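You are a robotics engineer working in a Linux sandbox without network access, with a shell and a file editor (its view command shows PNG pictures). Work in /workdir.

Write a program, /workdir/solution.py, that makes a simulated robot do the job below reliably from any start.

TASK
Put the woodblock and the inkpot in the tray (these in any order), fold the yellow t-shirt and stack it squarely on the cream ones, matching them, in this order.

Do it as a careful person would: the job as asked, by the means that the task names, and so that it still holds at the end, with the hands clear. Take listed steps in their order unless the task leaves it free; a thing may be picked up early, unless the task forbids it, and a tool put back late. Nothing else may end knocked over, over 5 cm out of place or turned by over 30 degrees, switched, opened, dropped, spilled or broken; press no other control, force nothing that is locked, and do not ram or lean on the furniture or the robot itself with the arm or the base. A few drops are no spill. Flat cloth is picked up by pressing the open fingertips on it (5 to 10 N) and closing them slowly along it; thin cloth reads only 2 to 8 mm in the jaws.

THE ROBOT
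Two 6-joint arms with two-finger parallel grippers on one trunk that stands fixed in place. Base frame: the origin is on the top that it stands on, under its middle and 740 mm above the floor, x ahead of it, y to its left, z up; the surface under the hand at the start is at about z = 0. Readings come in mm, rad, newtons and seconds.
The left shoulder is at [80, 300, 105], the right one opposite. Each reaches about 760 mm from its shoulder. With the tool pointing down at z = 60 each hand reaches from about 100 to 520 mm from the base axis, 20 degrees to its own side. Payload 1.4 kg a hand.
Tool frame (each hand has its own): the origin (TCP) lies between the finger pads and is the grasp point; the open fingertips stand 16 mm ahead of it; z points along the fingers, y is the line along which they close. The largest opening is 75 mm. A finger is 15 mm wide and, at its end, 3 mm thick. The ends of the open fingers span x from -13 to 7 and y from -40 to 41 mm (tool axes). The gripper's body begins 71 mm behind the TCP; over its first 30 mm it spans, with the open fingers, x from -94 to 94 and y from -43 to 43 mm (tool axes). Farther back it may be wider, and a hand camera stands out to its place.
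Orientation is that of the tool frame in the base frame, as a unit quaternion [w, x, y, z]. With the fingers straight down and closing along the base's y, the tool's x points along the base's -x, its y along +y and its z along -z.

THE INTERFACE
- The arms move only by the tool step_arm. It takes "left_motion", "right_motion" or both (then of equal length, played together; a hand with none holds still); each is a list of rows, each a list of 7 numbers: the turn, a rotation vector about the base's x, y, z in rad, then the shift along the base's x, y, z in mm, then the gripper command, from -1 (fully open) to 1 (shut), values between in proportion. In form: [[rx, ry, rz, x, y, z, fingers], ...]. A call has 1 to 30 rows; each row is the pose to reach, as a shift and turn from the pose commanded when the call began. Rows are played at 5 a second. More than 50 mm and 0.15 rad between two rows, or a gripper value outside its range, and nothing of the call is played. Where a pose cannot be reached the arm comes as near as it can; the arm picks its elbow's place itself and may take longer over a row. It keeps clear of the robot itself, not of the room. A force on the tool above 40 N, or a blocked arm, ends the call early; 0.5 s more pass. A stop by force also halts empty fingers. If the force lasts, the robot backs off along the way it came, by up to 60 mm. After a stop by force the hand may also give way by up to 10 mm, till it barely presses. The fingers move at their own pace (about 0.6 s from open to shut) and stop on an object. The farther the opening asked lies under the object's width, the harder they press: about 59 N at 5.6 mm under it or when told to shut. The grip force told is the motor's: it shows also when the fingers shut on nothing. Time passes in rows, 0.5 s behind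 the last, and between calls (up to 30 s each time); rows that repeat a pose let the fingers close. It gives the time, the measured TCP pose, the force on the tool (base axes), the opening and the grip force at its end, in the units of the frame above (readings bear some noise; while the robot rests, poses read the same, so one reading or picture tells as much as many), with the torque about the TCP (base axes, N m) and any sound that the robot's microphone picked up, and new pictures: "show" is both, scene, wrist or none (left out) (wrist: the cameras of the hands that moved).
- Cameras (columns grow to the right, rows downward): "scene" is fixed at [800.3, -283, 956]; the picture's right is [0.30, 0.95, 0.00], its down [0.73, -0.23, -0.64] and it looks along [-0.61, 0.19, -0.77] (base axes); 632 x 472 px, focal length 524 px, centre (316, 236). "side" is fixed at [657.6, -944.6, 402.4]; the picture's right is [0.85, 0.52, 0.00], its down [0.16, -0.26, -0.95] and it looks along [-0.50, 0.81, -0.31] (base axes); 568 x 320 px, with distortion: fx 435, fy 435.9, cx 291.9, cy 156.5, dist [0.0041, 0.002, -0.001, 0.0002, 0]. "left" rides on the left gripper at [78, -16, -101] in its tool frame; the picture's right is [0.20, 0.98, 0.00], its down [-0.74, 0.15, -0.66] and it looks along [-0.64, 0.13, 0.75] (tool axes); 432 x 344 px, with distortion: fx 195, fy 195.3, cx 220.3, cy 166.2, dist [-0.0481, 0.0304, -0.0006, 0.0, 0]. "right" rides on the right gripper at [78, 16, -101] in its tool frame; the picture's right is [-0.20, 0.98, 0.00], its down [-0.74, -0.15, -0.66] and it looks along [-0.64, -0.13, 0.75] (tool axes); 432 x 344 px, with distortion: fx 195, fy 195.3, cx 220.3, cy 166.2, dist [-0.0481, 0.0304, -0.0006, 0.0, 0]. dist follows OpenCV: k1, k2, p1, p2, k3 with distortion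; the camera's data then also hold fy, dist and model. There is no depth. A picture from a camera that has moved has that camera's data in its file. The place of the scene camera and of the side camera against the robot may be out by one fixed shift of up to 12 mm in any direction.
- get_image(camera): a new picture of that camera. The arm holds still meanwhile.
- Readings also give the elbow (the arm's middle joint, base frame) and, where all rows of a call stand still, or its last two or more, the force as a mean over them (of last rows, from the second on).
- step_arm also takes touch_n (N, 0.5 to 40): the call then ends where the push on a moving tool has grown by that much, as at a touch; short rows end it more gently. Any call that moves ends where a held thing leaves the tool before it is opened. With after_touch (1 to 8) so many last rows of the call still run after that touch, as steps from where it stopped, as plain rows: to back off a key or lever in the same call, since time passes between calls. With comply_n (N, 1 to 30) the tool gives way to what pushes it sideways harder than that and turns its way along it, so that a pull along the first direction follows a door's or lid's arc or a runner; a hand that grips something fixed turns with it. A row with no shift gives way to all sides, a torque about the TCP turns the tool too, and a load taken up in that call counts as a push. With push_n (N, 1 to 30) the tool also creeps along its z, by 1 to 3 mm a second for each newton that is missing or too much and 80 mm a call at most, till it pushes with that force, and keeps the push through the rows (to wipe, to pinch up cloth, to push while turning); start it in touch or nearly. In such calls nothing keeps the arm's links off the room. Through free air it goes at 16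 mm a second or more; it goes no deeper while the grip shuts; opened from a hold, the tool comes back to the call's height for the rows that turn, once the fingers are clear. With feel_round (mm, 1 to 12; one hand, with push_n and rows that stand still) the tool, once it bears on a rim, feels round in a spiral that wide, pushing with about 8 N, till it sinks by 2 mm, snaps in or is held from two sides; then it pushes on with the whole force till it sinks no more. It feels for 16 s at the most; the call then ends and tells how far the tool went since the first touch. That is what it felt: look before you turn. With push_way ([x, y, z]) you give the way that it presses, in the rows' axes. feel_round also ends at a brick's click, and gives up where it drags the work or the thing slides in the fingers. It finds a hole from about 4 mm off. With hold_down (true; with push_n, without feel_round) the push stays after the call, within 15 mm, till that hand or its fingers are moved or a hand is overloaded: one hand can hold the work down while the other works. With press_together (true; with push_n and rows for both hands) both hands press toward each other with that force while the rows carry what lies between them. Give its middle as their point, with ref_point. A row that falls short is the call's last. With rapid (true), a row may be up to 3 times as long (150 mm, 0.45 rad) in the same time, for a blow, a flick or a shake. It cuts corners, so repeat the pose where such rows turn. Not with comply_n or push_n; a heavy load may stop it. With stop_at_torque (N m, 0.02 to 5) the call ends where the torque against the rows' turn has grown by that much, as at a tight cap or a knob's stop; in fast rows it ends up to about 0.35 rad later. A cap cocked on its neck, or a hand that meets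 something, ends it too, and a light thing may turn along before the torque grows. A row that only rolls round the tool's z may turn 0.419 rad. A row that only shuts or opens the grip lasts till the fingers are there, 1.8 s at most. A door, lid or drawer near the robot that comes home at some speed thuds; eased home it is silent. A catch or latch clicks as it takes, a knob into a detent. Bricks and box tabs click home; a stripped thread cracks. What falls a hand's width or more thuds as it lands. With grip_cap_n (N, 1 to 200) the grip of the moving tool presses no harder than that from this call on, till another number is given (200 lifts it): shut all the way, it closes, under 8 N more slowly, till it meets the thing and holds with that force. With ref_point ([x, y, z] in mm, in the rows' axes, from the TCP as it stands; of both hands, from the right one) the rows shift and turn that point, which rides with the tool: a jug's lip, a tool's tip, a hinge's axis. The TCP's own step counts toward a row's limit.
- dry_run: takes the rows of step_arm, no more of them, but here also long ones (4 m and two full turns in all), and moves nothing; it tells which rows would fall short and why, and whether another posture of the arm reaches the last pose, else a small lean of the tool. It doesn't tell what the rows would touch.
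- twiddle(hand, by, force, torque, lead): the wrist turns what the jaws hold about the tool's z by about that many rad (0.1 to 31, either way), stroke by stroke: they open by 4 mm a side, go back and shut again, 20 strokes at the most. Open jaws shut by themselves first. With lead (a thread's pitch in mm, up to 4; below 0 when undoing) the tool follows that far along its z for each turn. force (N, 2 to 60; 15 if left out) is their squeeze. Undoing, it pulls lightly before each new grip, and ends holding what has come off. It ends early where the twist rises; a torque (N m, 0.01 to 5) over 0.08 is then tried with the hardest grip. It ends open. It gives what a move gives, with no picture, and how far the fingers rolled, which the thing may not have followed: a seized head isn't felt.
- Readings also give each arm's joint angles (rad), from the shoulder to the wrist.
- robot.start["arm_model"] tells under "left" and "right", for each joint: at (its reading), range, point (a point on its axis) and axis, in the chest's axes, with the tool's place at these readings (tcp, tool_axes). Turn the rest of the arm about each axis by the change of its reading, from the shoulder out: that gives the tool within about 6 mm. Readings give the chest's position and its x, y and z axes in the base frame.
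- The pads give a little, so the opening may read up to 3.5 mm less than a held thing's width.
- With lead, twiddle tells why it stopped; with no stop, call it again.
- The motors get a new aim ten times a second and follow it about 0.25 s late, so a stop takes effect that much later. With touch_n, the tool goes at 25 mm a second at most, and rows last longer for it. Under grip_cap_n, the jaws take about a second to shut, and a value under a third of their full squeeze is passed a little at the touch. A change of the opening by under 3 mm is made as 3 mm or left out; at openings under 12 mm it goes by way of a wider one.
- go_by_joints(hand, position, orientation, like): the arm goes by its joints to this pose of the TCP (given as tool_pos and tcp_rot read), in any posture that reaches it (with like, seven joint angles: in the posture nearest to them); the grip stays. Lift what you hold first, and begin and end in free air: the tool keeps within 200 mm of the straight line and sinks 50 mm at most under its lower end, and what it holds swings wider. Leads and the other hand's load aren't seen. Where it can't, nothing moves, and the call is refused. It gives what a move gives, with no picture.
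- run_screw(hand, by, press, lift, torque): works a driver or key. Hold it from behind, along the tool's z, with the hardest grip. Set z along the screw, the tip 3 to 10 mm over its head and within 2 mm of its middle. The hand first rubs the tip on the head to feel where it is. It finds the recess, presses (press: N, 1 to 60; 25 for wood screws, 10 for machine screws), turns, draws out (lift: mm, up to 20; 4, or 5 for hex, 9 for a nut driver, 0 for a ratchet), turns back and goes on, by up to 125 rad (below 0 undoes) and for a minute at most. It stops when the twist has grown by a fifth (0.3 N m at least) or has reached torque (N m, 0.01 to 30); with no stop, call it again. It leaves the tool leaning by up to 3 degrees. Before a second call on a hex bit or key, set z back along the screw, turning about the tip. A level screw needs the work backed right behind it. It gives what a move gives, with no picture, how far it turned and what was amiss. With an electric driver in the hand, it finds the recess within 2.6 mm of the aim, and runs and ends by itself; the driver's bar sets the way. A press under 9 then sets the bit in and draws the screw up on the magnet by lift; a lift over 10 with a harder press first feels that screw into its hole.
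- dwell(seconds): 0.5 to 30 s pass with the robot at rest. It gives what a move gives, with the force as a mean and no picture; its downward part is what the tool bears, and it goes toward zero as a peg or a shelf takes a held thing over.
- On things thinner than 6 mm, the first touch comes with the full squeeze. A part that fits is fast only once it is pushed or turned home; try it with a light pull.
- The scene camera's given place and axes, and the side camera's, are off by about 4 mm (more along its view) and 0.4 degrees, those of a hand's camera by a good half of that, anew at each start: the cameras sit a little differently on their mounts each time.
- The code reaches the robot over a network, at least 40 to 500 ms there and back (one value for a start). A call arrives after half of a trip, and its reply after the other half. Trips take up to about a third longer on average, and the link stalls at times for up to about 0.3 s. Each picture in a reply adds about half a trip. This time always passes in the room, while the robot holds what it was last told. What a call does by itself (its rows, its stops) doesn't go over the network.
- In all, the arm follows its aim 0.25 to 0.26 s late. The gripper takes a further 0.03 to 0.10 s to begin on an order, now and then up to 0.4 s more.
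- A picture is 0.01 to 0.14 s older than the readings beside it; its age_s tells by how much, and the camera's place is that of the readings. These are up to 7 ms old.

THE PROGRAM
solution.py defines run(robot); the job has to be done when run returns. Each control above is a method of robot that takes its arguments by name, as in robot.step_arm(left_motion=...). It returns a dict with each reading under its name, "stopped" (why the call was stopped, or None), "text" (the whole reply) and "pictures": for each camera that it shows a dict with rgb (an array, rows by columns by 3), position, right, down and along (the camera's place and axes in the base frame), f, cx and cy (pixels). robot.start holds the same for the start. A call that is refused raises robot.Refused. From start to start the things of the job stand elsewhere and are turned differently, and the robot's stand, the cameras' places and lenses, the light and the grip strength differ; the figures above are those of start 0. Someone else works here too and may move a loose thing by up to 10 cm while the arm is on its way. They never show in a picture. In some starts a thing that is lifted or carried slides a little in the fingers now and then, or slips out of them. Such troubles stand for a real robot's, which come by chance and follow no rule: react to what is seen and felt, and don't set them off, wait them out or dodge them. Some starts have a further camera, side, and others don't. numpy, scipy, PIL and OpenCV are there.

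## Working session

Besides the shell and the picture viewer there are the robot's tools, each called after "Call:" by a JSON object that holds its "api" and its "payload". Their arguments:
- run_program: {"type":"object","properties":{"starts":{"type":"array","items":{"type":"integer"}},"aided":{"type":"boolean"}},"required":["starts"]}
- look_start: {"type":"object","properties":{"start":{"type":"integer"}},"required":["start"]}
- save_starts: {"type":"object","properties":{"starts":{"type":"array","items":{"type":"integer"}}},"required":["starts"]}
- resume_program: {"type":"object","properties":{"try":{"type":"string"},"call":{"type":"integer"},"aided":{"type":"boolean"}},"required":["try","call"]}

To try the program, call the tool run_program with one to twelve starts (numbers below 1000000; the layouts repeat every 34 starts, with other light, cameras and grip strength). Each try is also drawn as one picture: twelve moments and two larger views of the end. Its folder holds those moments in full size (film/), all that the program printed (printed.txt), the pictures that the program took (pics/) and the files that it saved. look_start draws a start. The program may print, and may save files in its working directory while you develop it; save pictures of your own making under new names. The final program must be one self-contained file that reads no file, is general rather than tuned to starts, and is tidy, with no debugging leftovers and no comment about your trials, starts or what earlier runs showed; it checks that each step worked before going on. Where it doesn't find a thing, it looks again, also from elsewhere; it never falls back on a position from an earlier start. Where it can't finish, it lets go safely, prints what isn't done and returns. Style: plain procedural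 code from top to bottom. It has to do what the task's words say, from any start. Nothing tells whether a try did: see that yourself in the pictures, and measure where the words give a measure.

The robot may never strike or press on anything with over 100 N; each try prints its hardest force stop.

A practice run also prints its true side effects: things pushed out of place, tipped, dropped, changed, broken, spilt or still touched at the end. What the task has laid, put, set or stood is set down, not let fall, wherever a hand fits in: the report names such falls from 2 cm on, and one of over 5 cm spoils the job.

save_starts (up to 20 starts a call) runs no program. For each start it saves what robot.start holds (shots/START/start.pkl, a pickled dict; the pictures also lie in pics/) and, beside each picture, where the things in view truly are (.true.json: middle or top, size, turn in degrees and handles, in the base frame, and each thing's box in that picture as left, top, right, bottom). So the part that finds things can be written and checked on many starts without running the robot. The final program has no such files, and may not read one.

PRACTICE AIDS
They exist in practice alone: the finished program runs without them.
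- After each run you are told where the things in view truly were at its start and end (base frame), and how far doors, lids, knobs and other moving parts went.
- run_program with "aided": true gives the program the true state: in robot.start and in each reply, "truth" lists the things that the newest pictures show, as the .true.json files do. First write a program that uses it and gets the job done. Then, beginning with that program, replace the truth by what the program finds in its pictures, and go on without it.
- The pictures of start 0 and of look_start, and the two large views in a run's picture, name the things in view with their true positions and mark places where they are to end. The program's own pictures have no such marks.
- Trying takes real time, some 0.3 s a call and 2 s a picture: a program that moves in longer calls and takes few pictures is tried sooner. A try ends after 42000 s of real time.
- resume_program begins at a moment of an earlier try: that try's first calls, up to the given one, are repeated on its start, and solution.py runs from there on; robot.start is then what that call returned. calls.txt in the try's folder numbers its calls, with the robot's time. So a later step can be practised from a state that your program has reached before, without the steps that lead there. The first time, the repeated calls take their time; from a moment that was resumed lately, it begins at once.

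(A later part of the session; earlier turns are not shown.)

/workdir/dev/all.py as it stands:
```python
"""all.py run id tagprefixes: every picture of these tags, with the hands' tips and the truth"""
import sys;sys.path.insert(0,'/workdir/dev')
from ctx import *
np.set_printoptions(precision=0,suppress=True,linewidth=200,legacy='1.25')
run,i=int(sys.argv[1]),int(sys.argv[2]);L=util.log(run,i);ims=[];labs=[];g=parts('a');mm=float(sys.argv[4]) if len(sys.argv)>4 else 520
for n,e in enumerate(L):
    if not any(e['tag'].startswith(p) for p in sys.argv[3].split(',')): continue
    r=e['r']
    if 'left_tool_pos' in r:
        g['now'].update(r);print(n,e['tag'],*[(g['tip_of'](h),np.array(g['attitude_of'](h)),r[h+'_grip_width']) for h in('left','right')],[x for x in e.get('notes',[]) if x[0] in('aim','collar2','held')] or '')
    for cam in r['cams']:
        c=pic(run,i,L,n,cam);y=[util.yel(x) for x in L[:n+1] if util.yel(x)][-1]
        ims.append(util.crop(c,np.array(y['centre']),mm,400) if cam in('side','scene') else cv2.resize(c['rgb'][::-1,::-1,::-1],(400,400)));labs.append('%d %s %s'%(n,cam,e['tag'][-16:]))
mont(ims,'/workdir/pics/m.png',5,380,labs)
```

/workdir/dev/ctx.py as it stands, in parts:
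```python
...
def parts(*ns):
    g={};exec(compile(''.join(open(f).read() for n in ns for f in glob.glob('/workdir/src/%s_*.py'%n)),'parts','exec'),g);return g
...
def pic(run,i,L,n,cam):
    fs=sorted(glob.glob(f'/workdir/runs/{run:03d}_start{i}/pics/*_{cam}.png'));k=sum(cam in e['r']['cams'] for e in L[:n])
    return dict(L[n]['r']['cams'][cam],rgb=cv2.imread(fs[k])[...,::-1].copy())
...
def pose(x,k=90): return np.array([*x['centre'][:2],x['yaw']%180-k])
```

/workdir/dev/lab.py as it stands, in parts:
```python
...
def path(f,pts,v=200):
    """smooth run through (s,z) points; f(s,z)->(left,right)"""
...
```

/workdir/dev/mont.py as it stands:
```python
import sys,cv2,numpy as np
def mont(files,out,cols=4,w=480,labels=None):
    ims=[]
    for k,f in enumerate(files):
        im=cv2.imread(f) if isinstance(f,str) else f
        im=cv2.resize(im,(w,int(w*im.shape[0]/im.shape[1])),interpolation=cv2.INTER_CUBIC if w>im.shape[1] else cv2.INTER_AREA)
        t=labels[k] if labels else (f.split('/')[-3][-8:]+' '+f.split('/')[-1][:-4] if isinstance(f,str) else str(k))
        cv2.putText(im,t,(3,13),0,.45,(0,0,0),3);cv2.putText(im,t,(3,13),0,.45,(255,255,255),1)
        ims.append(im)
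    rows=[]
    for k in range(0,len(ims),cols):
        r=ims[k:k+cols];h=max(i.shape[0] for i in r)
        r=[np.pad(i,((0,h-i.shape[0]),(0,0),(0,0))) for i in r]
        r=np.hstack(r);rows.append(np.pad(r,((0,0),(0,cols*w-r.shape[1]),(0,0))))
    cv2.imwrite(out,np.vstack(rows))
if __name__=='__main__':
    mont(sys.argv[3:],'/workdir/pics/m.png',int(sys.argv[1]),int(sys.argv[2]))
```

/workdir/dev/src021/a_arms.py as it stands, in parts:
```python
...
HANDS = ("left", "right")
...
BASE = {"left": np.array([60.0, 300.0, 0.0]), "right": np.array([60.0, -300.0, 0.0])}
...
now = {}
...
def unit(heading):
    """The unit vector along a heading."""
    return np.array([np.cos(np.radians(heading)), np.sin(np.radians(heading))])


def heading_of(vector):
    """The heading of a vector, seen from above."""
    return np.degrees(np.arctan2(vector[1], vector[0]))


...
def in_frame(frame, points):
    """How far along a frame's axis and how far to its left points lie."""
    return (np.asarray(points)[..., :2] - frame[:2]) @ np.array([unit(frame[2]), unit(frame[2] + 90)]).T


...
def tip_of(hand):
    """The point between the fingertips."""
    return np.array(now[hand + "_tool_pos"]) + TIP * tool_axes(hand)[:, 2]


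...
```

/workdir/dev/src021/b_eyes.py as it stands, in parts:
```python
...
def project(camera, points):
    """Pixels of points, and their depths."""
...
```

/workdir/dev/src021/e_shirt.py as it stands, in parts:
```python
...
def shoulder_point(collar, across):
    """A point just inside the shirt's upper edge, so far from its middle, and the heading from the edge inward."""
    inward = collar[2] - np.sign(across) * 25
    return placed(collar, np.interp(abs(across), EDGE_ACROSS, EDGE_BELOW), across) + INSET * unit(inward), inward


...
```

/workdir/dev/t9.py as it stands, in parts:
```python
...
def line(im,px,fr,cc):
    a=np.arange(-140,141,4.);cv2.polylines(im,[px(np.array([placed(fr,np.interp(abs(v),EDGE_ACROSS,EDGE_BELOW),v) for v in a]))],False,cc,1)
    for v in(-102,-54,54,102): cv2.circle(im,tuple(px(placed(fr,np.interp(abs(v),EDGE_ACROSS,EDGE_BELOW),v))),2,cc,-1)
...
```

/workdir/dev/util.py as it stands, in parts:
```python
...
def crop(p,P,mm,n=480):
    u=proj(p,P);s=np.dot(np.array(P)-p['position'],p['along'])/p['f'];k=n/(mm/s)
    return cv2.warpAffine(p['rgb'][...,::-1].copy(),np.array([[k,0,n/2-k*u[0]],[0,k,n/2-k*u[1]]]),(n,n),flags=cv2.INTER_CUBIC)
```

View /workdir/pics/m.png

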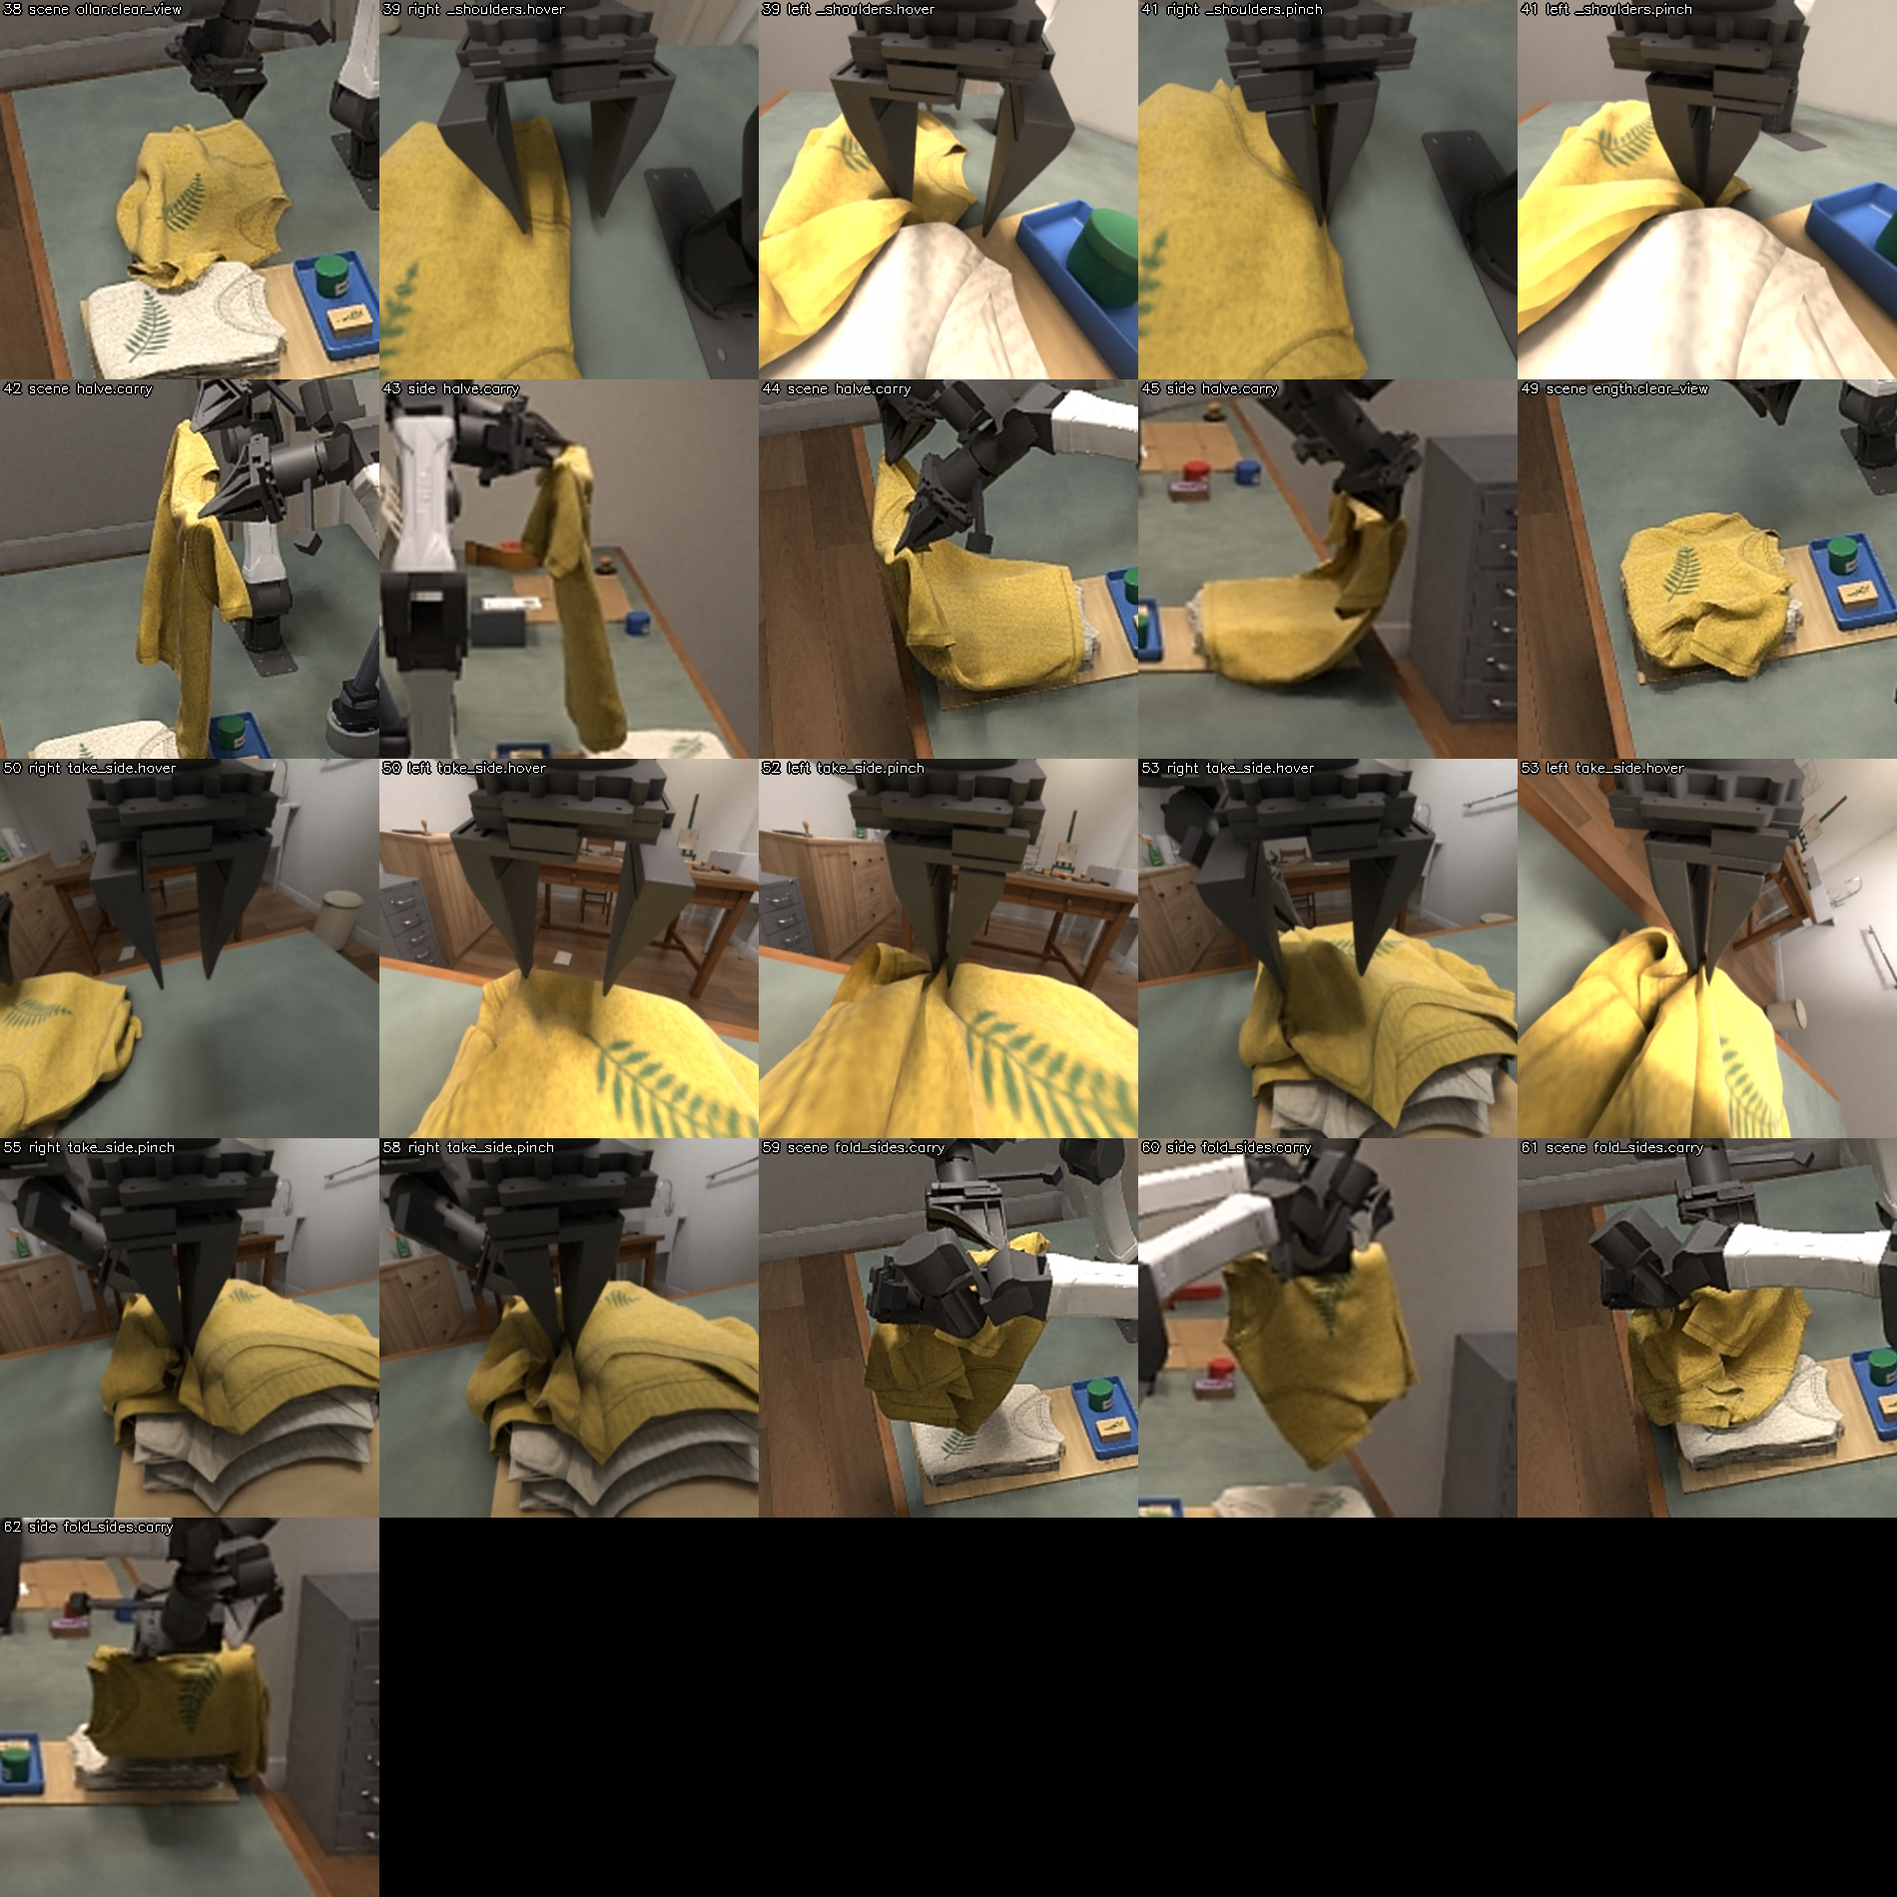

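```bash
cd /workdir; cat > dev/t40.py <<'E'
"""shoulder clearance, pinch distance, side grips, result. RUN:ids ..."""
import sys;sys.path.insert(0,'/workdir/dev')
from ctx import *
g=parts('a','b','c','e');globals().update({k:v for k,v in g.items() if k[0]!='_'})
np.set_printoptions(precision=0,suppress=True,linewidth=220,legacy='1.25')
for spec in sys.argv[1:]:
  run,ids=spec.split(':');run=int(run)
  for i in map(int,ids.split(',')):
    L=util.log(run,i)
    def tips(n):
        for e in L[:n+1]: now.update(e['r'])
        return {h:tip_of(h) for h in HANDS}
    def pile(n): return pose([x for e in L[:n+1] for x in e['r'].get('truth') or [] if x['name'].startswith('folded') and x['centre'][2]>30][-1])
    d=[n for n,e in enumerate(L) if e['tag']=='drag_out.carry'];lift=min(n for n,e in enumerate(L) if e['tag']=='halve.carry');P=pile(d[0])
    cuff=tips(d[0]-1)['right'];end=tips(d[-1])['right'];t=tips(lift-1);c1=[x for e in L for x in e.get('notes',[]) if x[0]=='collar1'][-1][2]
    c2=[x[2] for e in L for x in e.get('notes',[]) if x[0]=='collar2'];sp=shoulder_point(c1,111)[0]
    f=[n for n,e in enumerate(L) if e['tag']=='fold_sides.carry'];w=[(L[n]['r']['left_grip_width'],L[n]['r']['right_grip_width']) for n in(f[0]-1,f[0])]
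    E=[x for e in L for x in e.get('notes',[]) if x[0]=='end'];P2=pile(len(L)-1);y=[util.yel(e) for e in L if util.yel(e)][-1];oc=in_frame(P2,y['own_corners'])
    print(i,i%34,'out%4d'%max(270-cuff[0],0),'end',end[:2],'dy%4d'%(sp[1]-end[1]),'clear%4d'%(-in_frame(P,sp)[1]-94.5),'rR%4d'%np.linalg.norm(t['right'][:2]-BASE['right'][:2]),'rL%4d'%np.linalg.norm(t['left'][:2]-BASE['left'][:2]),'dist%4d'%np.linalg.norm((t['left']-t['right'])[:2]),'z%3d'%t['left'][2],*c2,w,'hem',oc[:2,0],'C',oc[2],'D',oc[3],E[0][1:3] if E else '',E[0][4] if E else '')
E
python3 dev/t40.py 21:315,327,313,320,328,330,311,329,309,319,323,339 20:273,274,278,280,281,282,283,288,291,292,298,301 | sed 's/array//g'; python3 dev/all.py 21 319 halve,take_side,fold_sides,pat.pat | tail -18
```

```text
315 9 out 132 end [404. -38.] dy -55 clear  73 rR 146 rL 467 dist 232 z  9 [ 4. -2.] [1. 7.] [(5.5, 6.2), (5.5, 4.0)] hem [-79. -42.] C [-44. -30.] D [18. 47.] (([-97., -82.]), ([118.,  90.])) 40.0
327 21 out 178 end [417. -62.] dy -53 clear  20 rR 150 rL 496 dist 212 z  9 [-10.  -7.] [-2.  3.] [(5.1, 6.2), (5.1, 4.9)] hem [-71. -54.] C [ 8. 56.] D [-22.  15.] (([-106., -104.]), ([113.,  76.])) 35.0
313 7 out 139 end [412. -37.] dy -59 clear  32 rR 170 rL 490 dist 200 z  8 [ 10. -16.] [13. 14.] [(6.2, 6.6), (6.2, 6.2)] hem [-59. -36.] C [25. -9.] D [58. 26.] (([-107.,  -81.]), ([118., 103.])) 36.0
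320 14 out 118 end [401. -39.] dy -44 clear  38 rR 160 rL 470 dist 208 z  7 [  6. -10.] [ 8. 11.] [(3.3, 5.1), (3.3, 4.8)] hem [-68. -59.] C [ 2. 24.] D [-32.  29.] (([-125.,  -86.]), ([105., 102.])) 32.0
328 22 out 116 end [399. -58.] dy -37 clear  10 rR 154 rL 464 dist 227 z  8 [8. 6.] [ 8. 11.] [(3.4, 5.4), (3.4, 5.3)] hem [-78. -49.] C [ 5. 33.] D [-16.  22.] (([-121.,  -88.]), ([112.,  93.])) 33.0
330 24 out 113 end [396. -58.] dy -58 clear  17 rR 152 rL 491 dist 214 z 10 [ -1. -11.] [1. 6.] [(4.2, 5.9), (4.2, 3.4)] hem [ 46. 110.] C [ 26. -47.] D [27. 44.] (([-91., -79.]), ([167.,  95.])) 33.0
311 5 out  38 end [381. -52.] dy -69 clear  35 rR 184 rL 481 dist 225 z  7 [13. -2.] [2. 4.] [(3.9, 5.3), (3.9, 4.9)] hem [-39. -30.] C [ -9. -50.] D [-13.  14.] (([-104.,  -78.]), ([120.,  84.])) 53.0
329 23 out  65 end [390. -59.] dy -59 clear  38 rR 168 rL 479 dist 218 z  7 [20. -0.] [13. 11.] [(6.3, 6.5), (5.7, 6.2)] hem [-102.  -62.] C [  2. -22.] D [ 4. 20.] (([-117.,  -78.]), ([96., 93.])) 39.0
309 3 out   0 end [364. -70.] dy -80 clear  66 rR 214 rL 510 dist 220 z 10 [ -4. -13.] [-9.  1.] [(4.6, 6.3), (4.8, 4.9)] hem [-57. -60.] C [-13. -31.] D [-49.  29.] (([-112.,  -88.]), ([118.,  94.])) 35.0
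319 13 out   0 end [367. -41.] dy -60 clear  70 rR 183 rL 468 dist 220 z  3 [ 3. -8.] [0. 5.] [(6.8, 7.0), (6.6, 6.5)] hem [-75. -57.] C [  3. -18.] D [89. 40.] (([-107.,  -90.]), ([118., 101.])) 36.0
323 17 out  99 end [392. -67.] dy -53 clear  21 rR 157 rL 484 dist 229 z  7 [7. 1.] [4. 4.] [(3.4, 7.0), (3.4, 6.2)] hem [-98. -68.] C [  1. -18.] D [-30.  38.] (([-107.,  -89.]), ([99., 93.])) 34.0
339 33 out  55 end [382. -39.] dy -47 clear  18 rR 158 rL 450 dist 229 z 11 [16. 13.] [15. 13.] [(3.8, 4.9), (3.8, 4.9)] hem [-29. -73.] C [ -6. -38.] D [ 4. 26.] (([-113.,  -79.]), ([112.,  89.])) 42.0
273 1 out   0 end [368.  33.] dy -78 clear  56 rR 222 rL 416 dist 228 z  6 [ -7. -12.] [-1. -2.] [(7.0, 6.5), (7.0, 6.1)] hem [-89. -59.] C [ 22. -41.] D [-10.  18.] (([-110.,  -85.]), ([110.,  85.])) 32.0
274 2 out 132 end [368. -41.] dy -62 clear  48 rR 143 rL 461 dist 239 z  6 [-1. -3.] [-10.  -2.] [(6.1, 7.0), (6.1, 6.7)] hem [-62. -48.] C [-35. -45.] D [ 8. 13.] (([-109., -100.]), ([117.,  84.])) 28.0
278 6 out 113 end [367. -71.] dy -53 clear  20 rR 151 rL 485 dist 227 z  5 [16.  9.] [14. 11.] [(4.4, 7.8), (4.4, 7.0)] hem [-64. -76.] C [  2. -30.] D [10. 22.] (([ -93., -105.]), ([110.,  91.])) 33.0
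280 8 out  39 end [371. 142.] dy -60 clear  40 rR 231 rL 315 dist 209 z  4 [ 7. -7.] [ 8. 13.] [(5.6, 5.4), (5.2, 5.0)] hem [-63. -33.] C [ -9. -40.] D [19. 14.] (([-104.,  -82.]), ([110.,  82.])) 46.0
281 9 out 136 end [370. -43.] dy-124 clear 141 rR 157 rL 516 dist 238 z 13 [0. 3.] [-7. -4.] [(6.8, 5.7), (6.8, 3.4)] hem [108. 101.] C [-26. -40.] D [-41. -83.] (([ -93., -110.]), ([145.,  92.])) 36.0
282 10 out   6 end [374. 146.] dy -92 clear  52 rR 255 rL 322 dist 233 z  2 [ 7. 12.] [ 9. 14.] [(5.9, 7.0), (5.9, 4.2)] hem [-60. -25.] C [  3. -32.] D [15.  2.] (([ -91., -109.]), ([113.,  80.])) 35.0
283 11 out  59 end [375. -32.] dy -78 clear  33 rR 168 rL 475 dist 218 z  4 [  8. -10.] [7. 5.] [(4.0, 6.6), (4.2, 5.9)] hem [-95. -13.] C [-15. -32.] D [41. 27.] (([-110.,  -84.]), ([121.,  72.])) 37.0
288 16 out  88 end [365. -72.] dy -60 clear  27 rR 165 rL 482 dist 244 z  3 [15. 13.] [ 4. -1.] [(3.9, 6.2), (3.9, 5.1)] hem [-71. -54.] C [5. 4.] D [-1. 27.] (([-112.,  -89.]), ([108.,  88.])) 34.0
291 19 out  25 end [369.  -9.] dy -69 clear  22 rR 192 rL 462 dist 205 z  3 [  9. -19.] [5. 3.] [(4.9, 5.3), (4.9, 4.9)] hem [-58.  44.] C [ 28. -15.] D [63. 59.] (([-85., -80.]), ([120., 100.])) 42.0
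292 20 out  85 end [363. -89.] dy -73 clear  50 rR 174 rL 492 dist 235 z  9 [-0.  6.] [9. 7.] [(5.5, 6.0), (5.3, 3.8)] hem [-37. -53.] C [  1. -42.] D [-22.   8.] (([-100.,  -91.]), ([117.,  87.])) 43.0
298 26 out  34 end [364. -38.] dy -76 clear  86 rR 163 rL 456 dist 236 z  6 [-0.  1.] [-1. -0.] [(7.8, 6.2), (7.8, 4.8)] hem [-76. -52.] C [43. 14.] D [39. -4.] (([-107.,  -89.]), ([116.,  97.])) 39.0
301 29 out   3 end [367.  47.] dy -91 clear  65 rR 228 rL 405 dist 230 z  6 [-6. -1.] [-4.  1.] [(6.6, 6.6), (4.5, 4.2)] hem [-27. -12.] C [-19. -58.] D [17. 23.] (([-112., -103.]), ([123.,  80.])) 33.0
43 halve.carry (array([291., 137.,  57.]), array([-98.,   5.,   0.]), 2.0) (array([296., -86.,  56.]), array([-58.,   0.,   0.]), 2.2) 
44 halve.let_go (array([286., 143., 100.]), array([-97.,   4.,  -1.]), 34.0) (array([290., -91.,  99.]), array([-58.,   0.,  -1.]), 34.2) 
45 halved_length.clear_view (array([252., 189., 171.]), array([-30.,  15.,   0.]), 34.0) (array([ 218., -147.,  172.]), array([45., 15.,  5.]), 34.2) 
46 halved_length.clear_view (array([168., 492., 168.]), array([61., 15.,  0.]), 34.0) (array([ 214., -143.,  170.]), array([45., 15.,  5.]), 34.2) 
47 take_side.hover (array([447., 110.,  90.]), array([-1., 10., -0.]), 60.4) (array([ 290., -298.,  168.]), array([ 0., 15.,  5.]), 34.2) [('aim', 'left', array([192.,  78.]), array([198.,  78.]))]
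48 take_side.pinch (array([445., 110.,  53.]), array([-1., 10., -0.]), 60.4) (array([ 290., -298.,  168.]), array([ 0., 15.,  5.]), 34.2) 
49 take_side.pinch (array([448., 109.,  50.]), array([-1., 12., -1.]), 7.2) (array([ 290., -298.,  168.]), array([ 0., 15.,  5.]), 34.2) [('held', {'left': 7.2})]
50 take_side.hover (array([449., 108.,  57.]), array([ -2.,  10., -48.]), 7.0) (array([334., 132., 137.]), array([ 4., 35., 10.]), 59.5) 
51 take_side.hover (array([450., 110.,  59.]), array([ -4.,  17., -67.]), 7.0) (array([329., 127.,  82.]), array([ 4., 35., -0.]), 59.5) [('aim', 'right', array([79., 96.]), array([79., 96.]))]
52 take_side.pinch (array([450., 107.,  57.]), array([ -2.,  14., -57.]), 7.0) (array([324., 129.,  67.]), array([ 4., 36.,  1.]), 59.5) 
53 take_side.pinch (array([451., 106.,  58.]), array([ -3.,  15., -57.]), 6.8) (array([330., 139.,  63.]), array([ 3., 39.,  4.]), 7.0) [('held', {'right': 7.0})]
54 fold_sides.carry (array([456., 147., 376.]), array([  0.,  30., -69.]), 6.6) (array([333., 130., 379.]), array([ 7., 17., 70.]), 6.5) 
56 fold_sides.carry (array([457., -30., 213.]), array([ -3.,  10., -60.]), 6.6) (array([337., -15., 210.]), array([ 4., 11., 40.]), 6.5) 
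58 fold_sides.carry (array([465., 120.,  72.]), array([ -2.,  18., -51.]), 6.6) (array([331., 140.,  79.]), array([ 2., 45.,  1.]), 6.2) 
59 fold_sides.carry (array([466., 136.,  65.]), array([ -3.,  21., -50.]), 6.5) (array([333., 151.,  71.]), array([ 3., 45.,  0.]), 6.2) 
60 fold_sides.let_go (array([467., 160., 102.]), array([ -3.,  23., -49.]), 24.2) (array([310., 157.,  93.]), array([ 5., 44., -1.]), 23.8) 
64 pat.pat (array([457.,   4., 118.]), array([-37.,  25.,   0.]), 30.4) (array([ 289., -298.,  175.]), array([-0., 19.,  6.]), 23.8) 
65 pat.pat (array([327.,  10., 109.]), array([-48.,  10.,   0.]), 30.4) (array([ 289., -298.,  175.]), array([-0., 19.,  6.]), 23.8) 
```

View /workdir/pics/m.png

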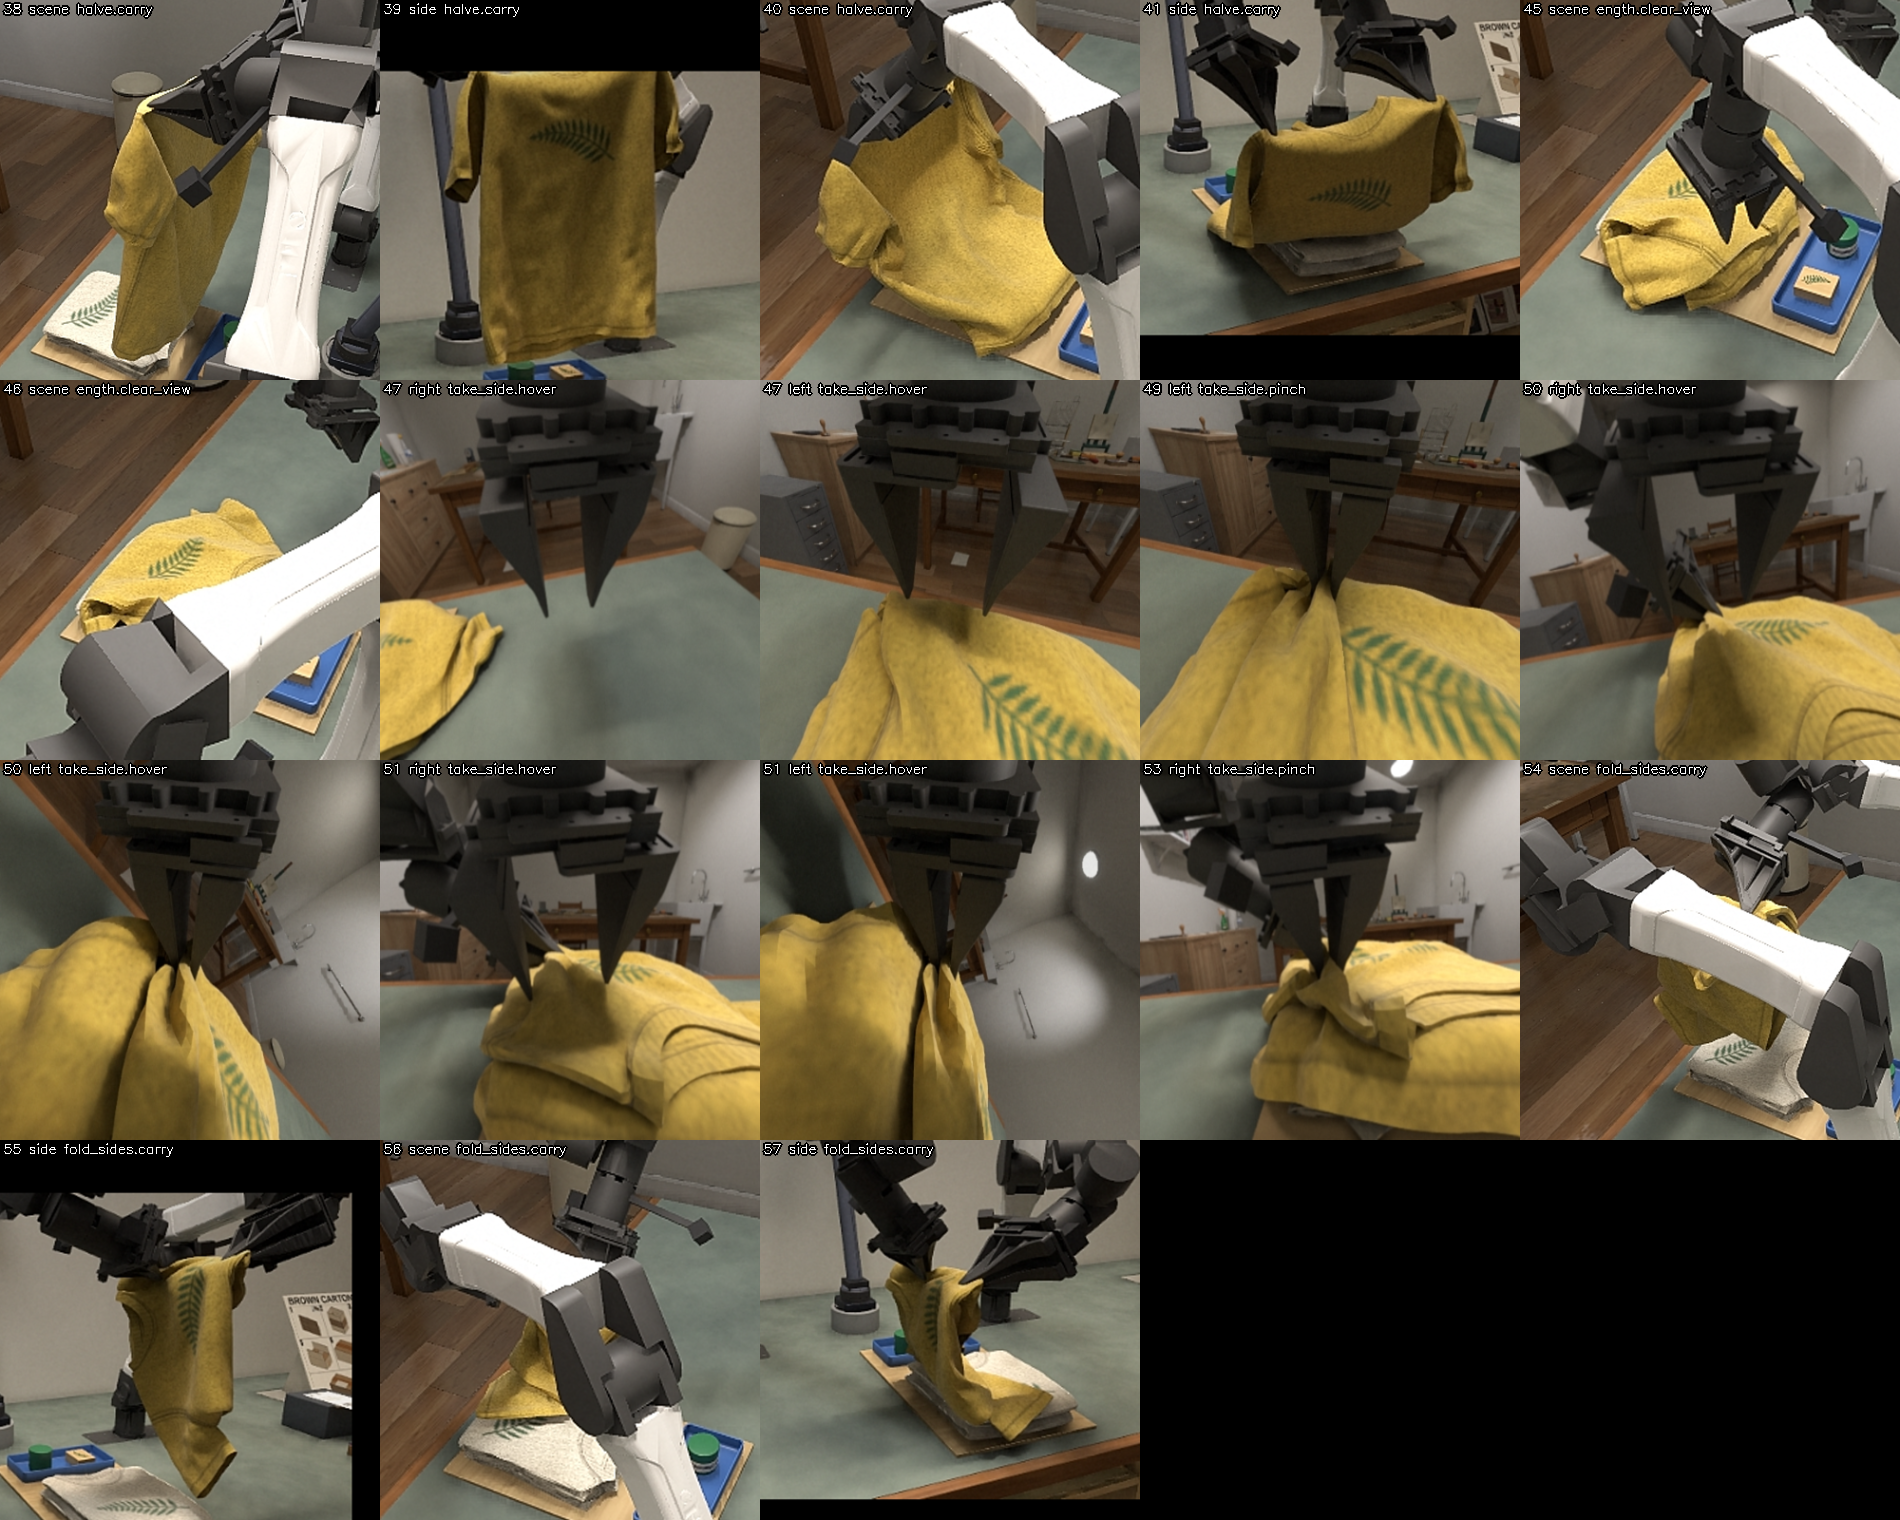

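```bash
cd /workdir; cat > dev/t41.py <<'E'
"""side hang and touch-down seen on the plane of the hang / from above. RUN:ids"""
import sys;sys.path.insert(0,'/workdir/dev')
from ctx import *
g=parts('a','b','c','e');globals().update({k:v for k,v in g.items() if k[0]!='_'});ims=[];labs=[]
for spec in sys.argv[1:]:
  run,ids=spec.split(':');run=int(run)
  for i in map(int,ids.split(',')):
    L=util.log(run,i);f=[n for n,e in enumerate(L) if e['tag']=='fold_sides.carry' and 'scene' in e['r']['cams']]
    for n in f[:2]:
        now.update(L[n]['r']);a,b=tip_of('right'),tip_of('left');d=unit(heading_of(b-a));st=np.arange(300)*1.3
        P=np.stack([a[0]+(st[None]-130)*d[0]+0*st[:,None],a[1]+(st[None]-130)*d[1]+0*st[:,None],a[2]+20-st[:,None]+0*st[None]],-1)
        cs=[pic(run,i,L,m,c) for m,c in((n,'scene'),(n+1,'side')) if c in L[m]['r']['cams']]
        def good(c): v=c['position']-(a+b)/2+[0,0,150];v/=np.linalg.norm(v);return -v[:2]@unit(heading_of(d)+90)
        c=max(cs,key=lambda c:abs(good(c))*(1 if good(c)>0 else .6))
        if n==f[0]:
            px=project(c,P)[0].astype(np.float32);im=cv2.remap(c['rgb'][...,::-1].copy(),px[...,0],px[...,1],cv2.INTER_LINEAR)
            for u in(-79,149): cv2.line(im,(int((u+130)/1.3),0),(int((u+130)/1.3),300),(0,0,255),1)
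        else: im=util.crop(c,(a+b)/2+[0,60,-130],400,300)
        ims.append(im);labs.append('%d %.2f'%(i,good(c)))
mont(ims,'/workdir/pics/m.png',6,300,labs)
E
python3 dev/t41.py 21:315,327,313,320,328,330,311,329,309,319,323,339 20:273,274,278,280,283,291
```

```text
(no output)
```

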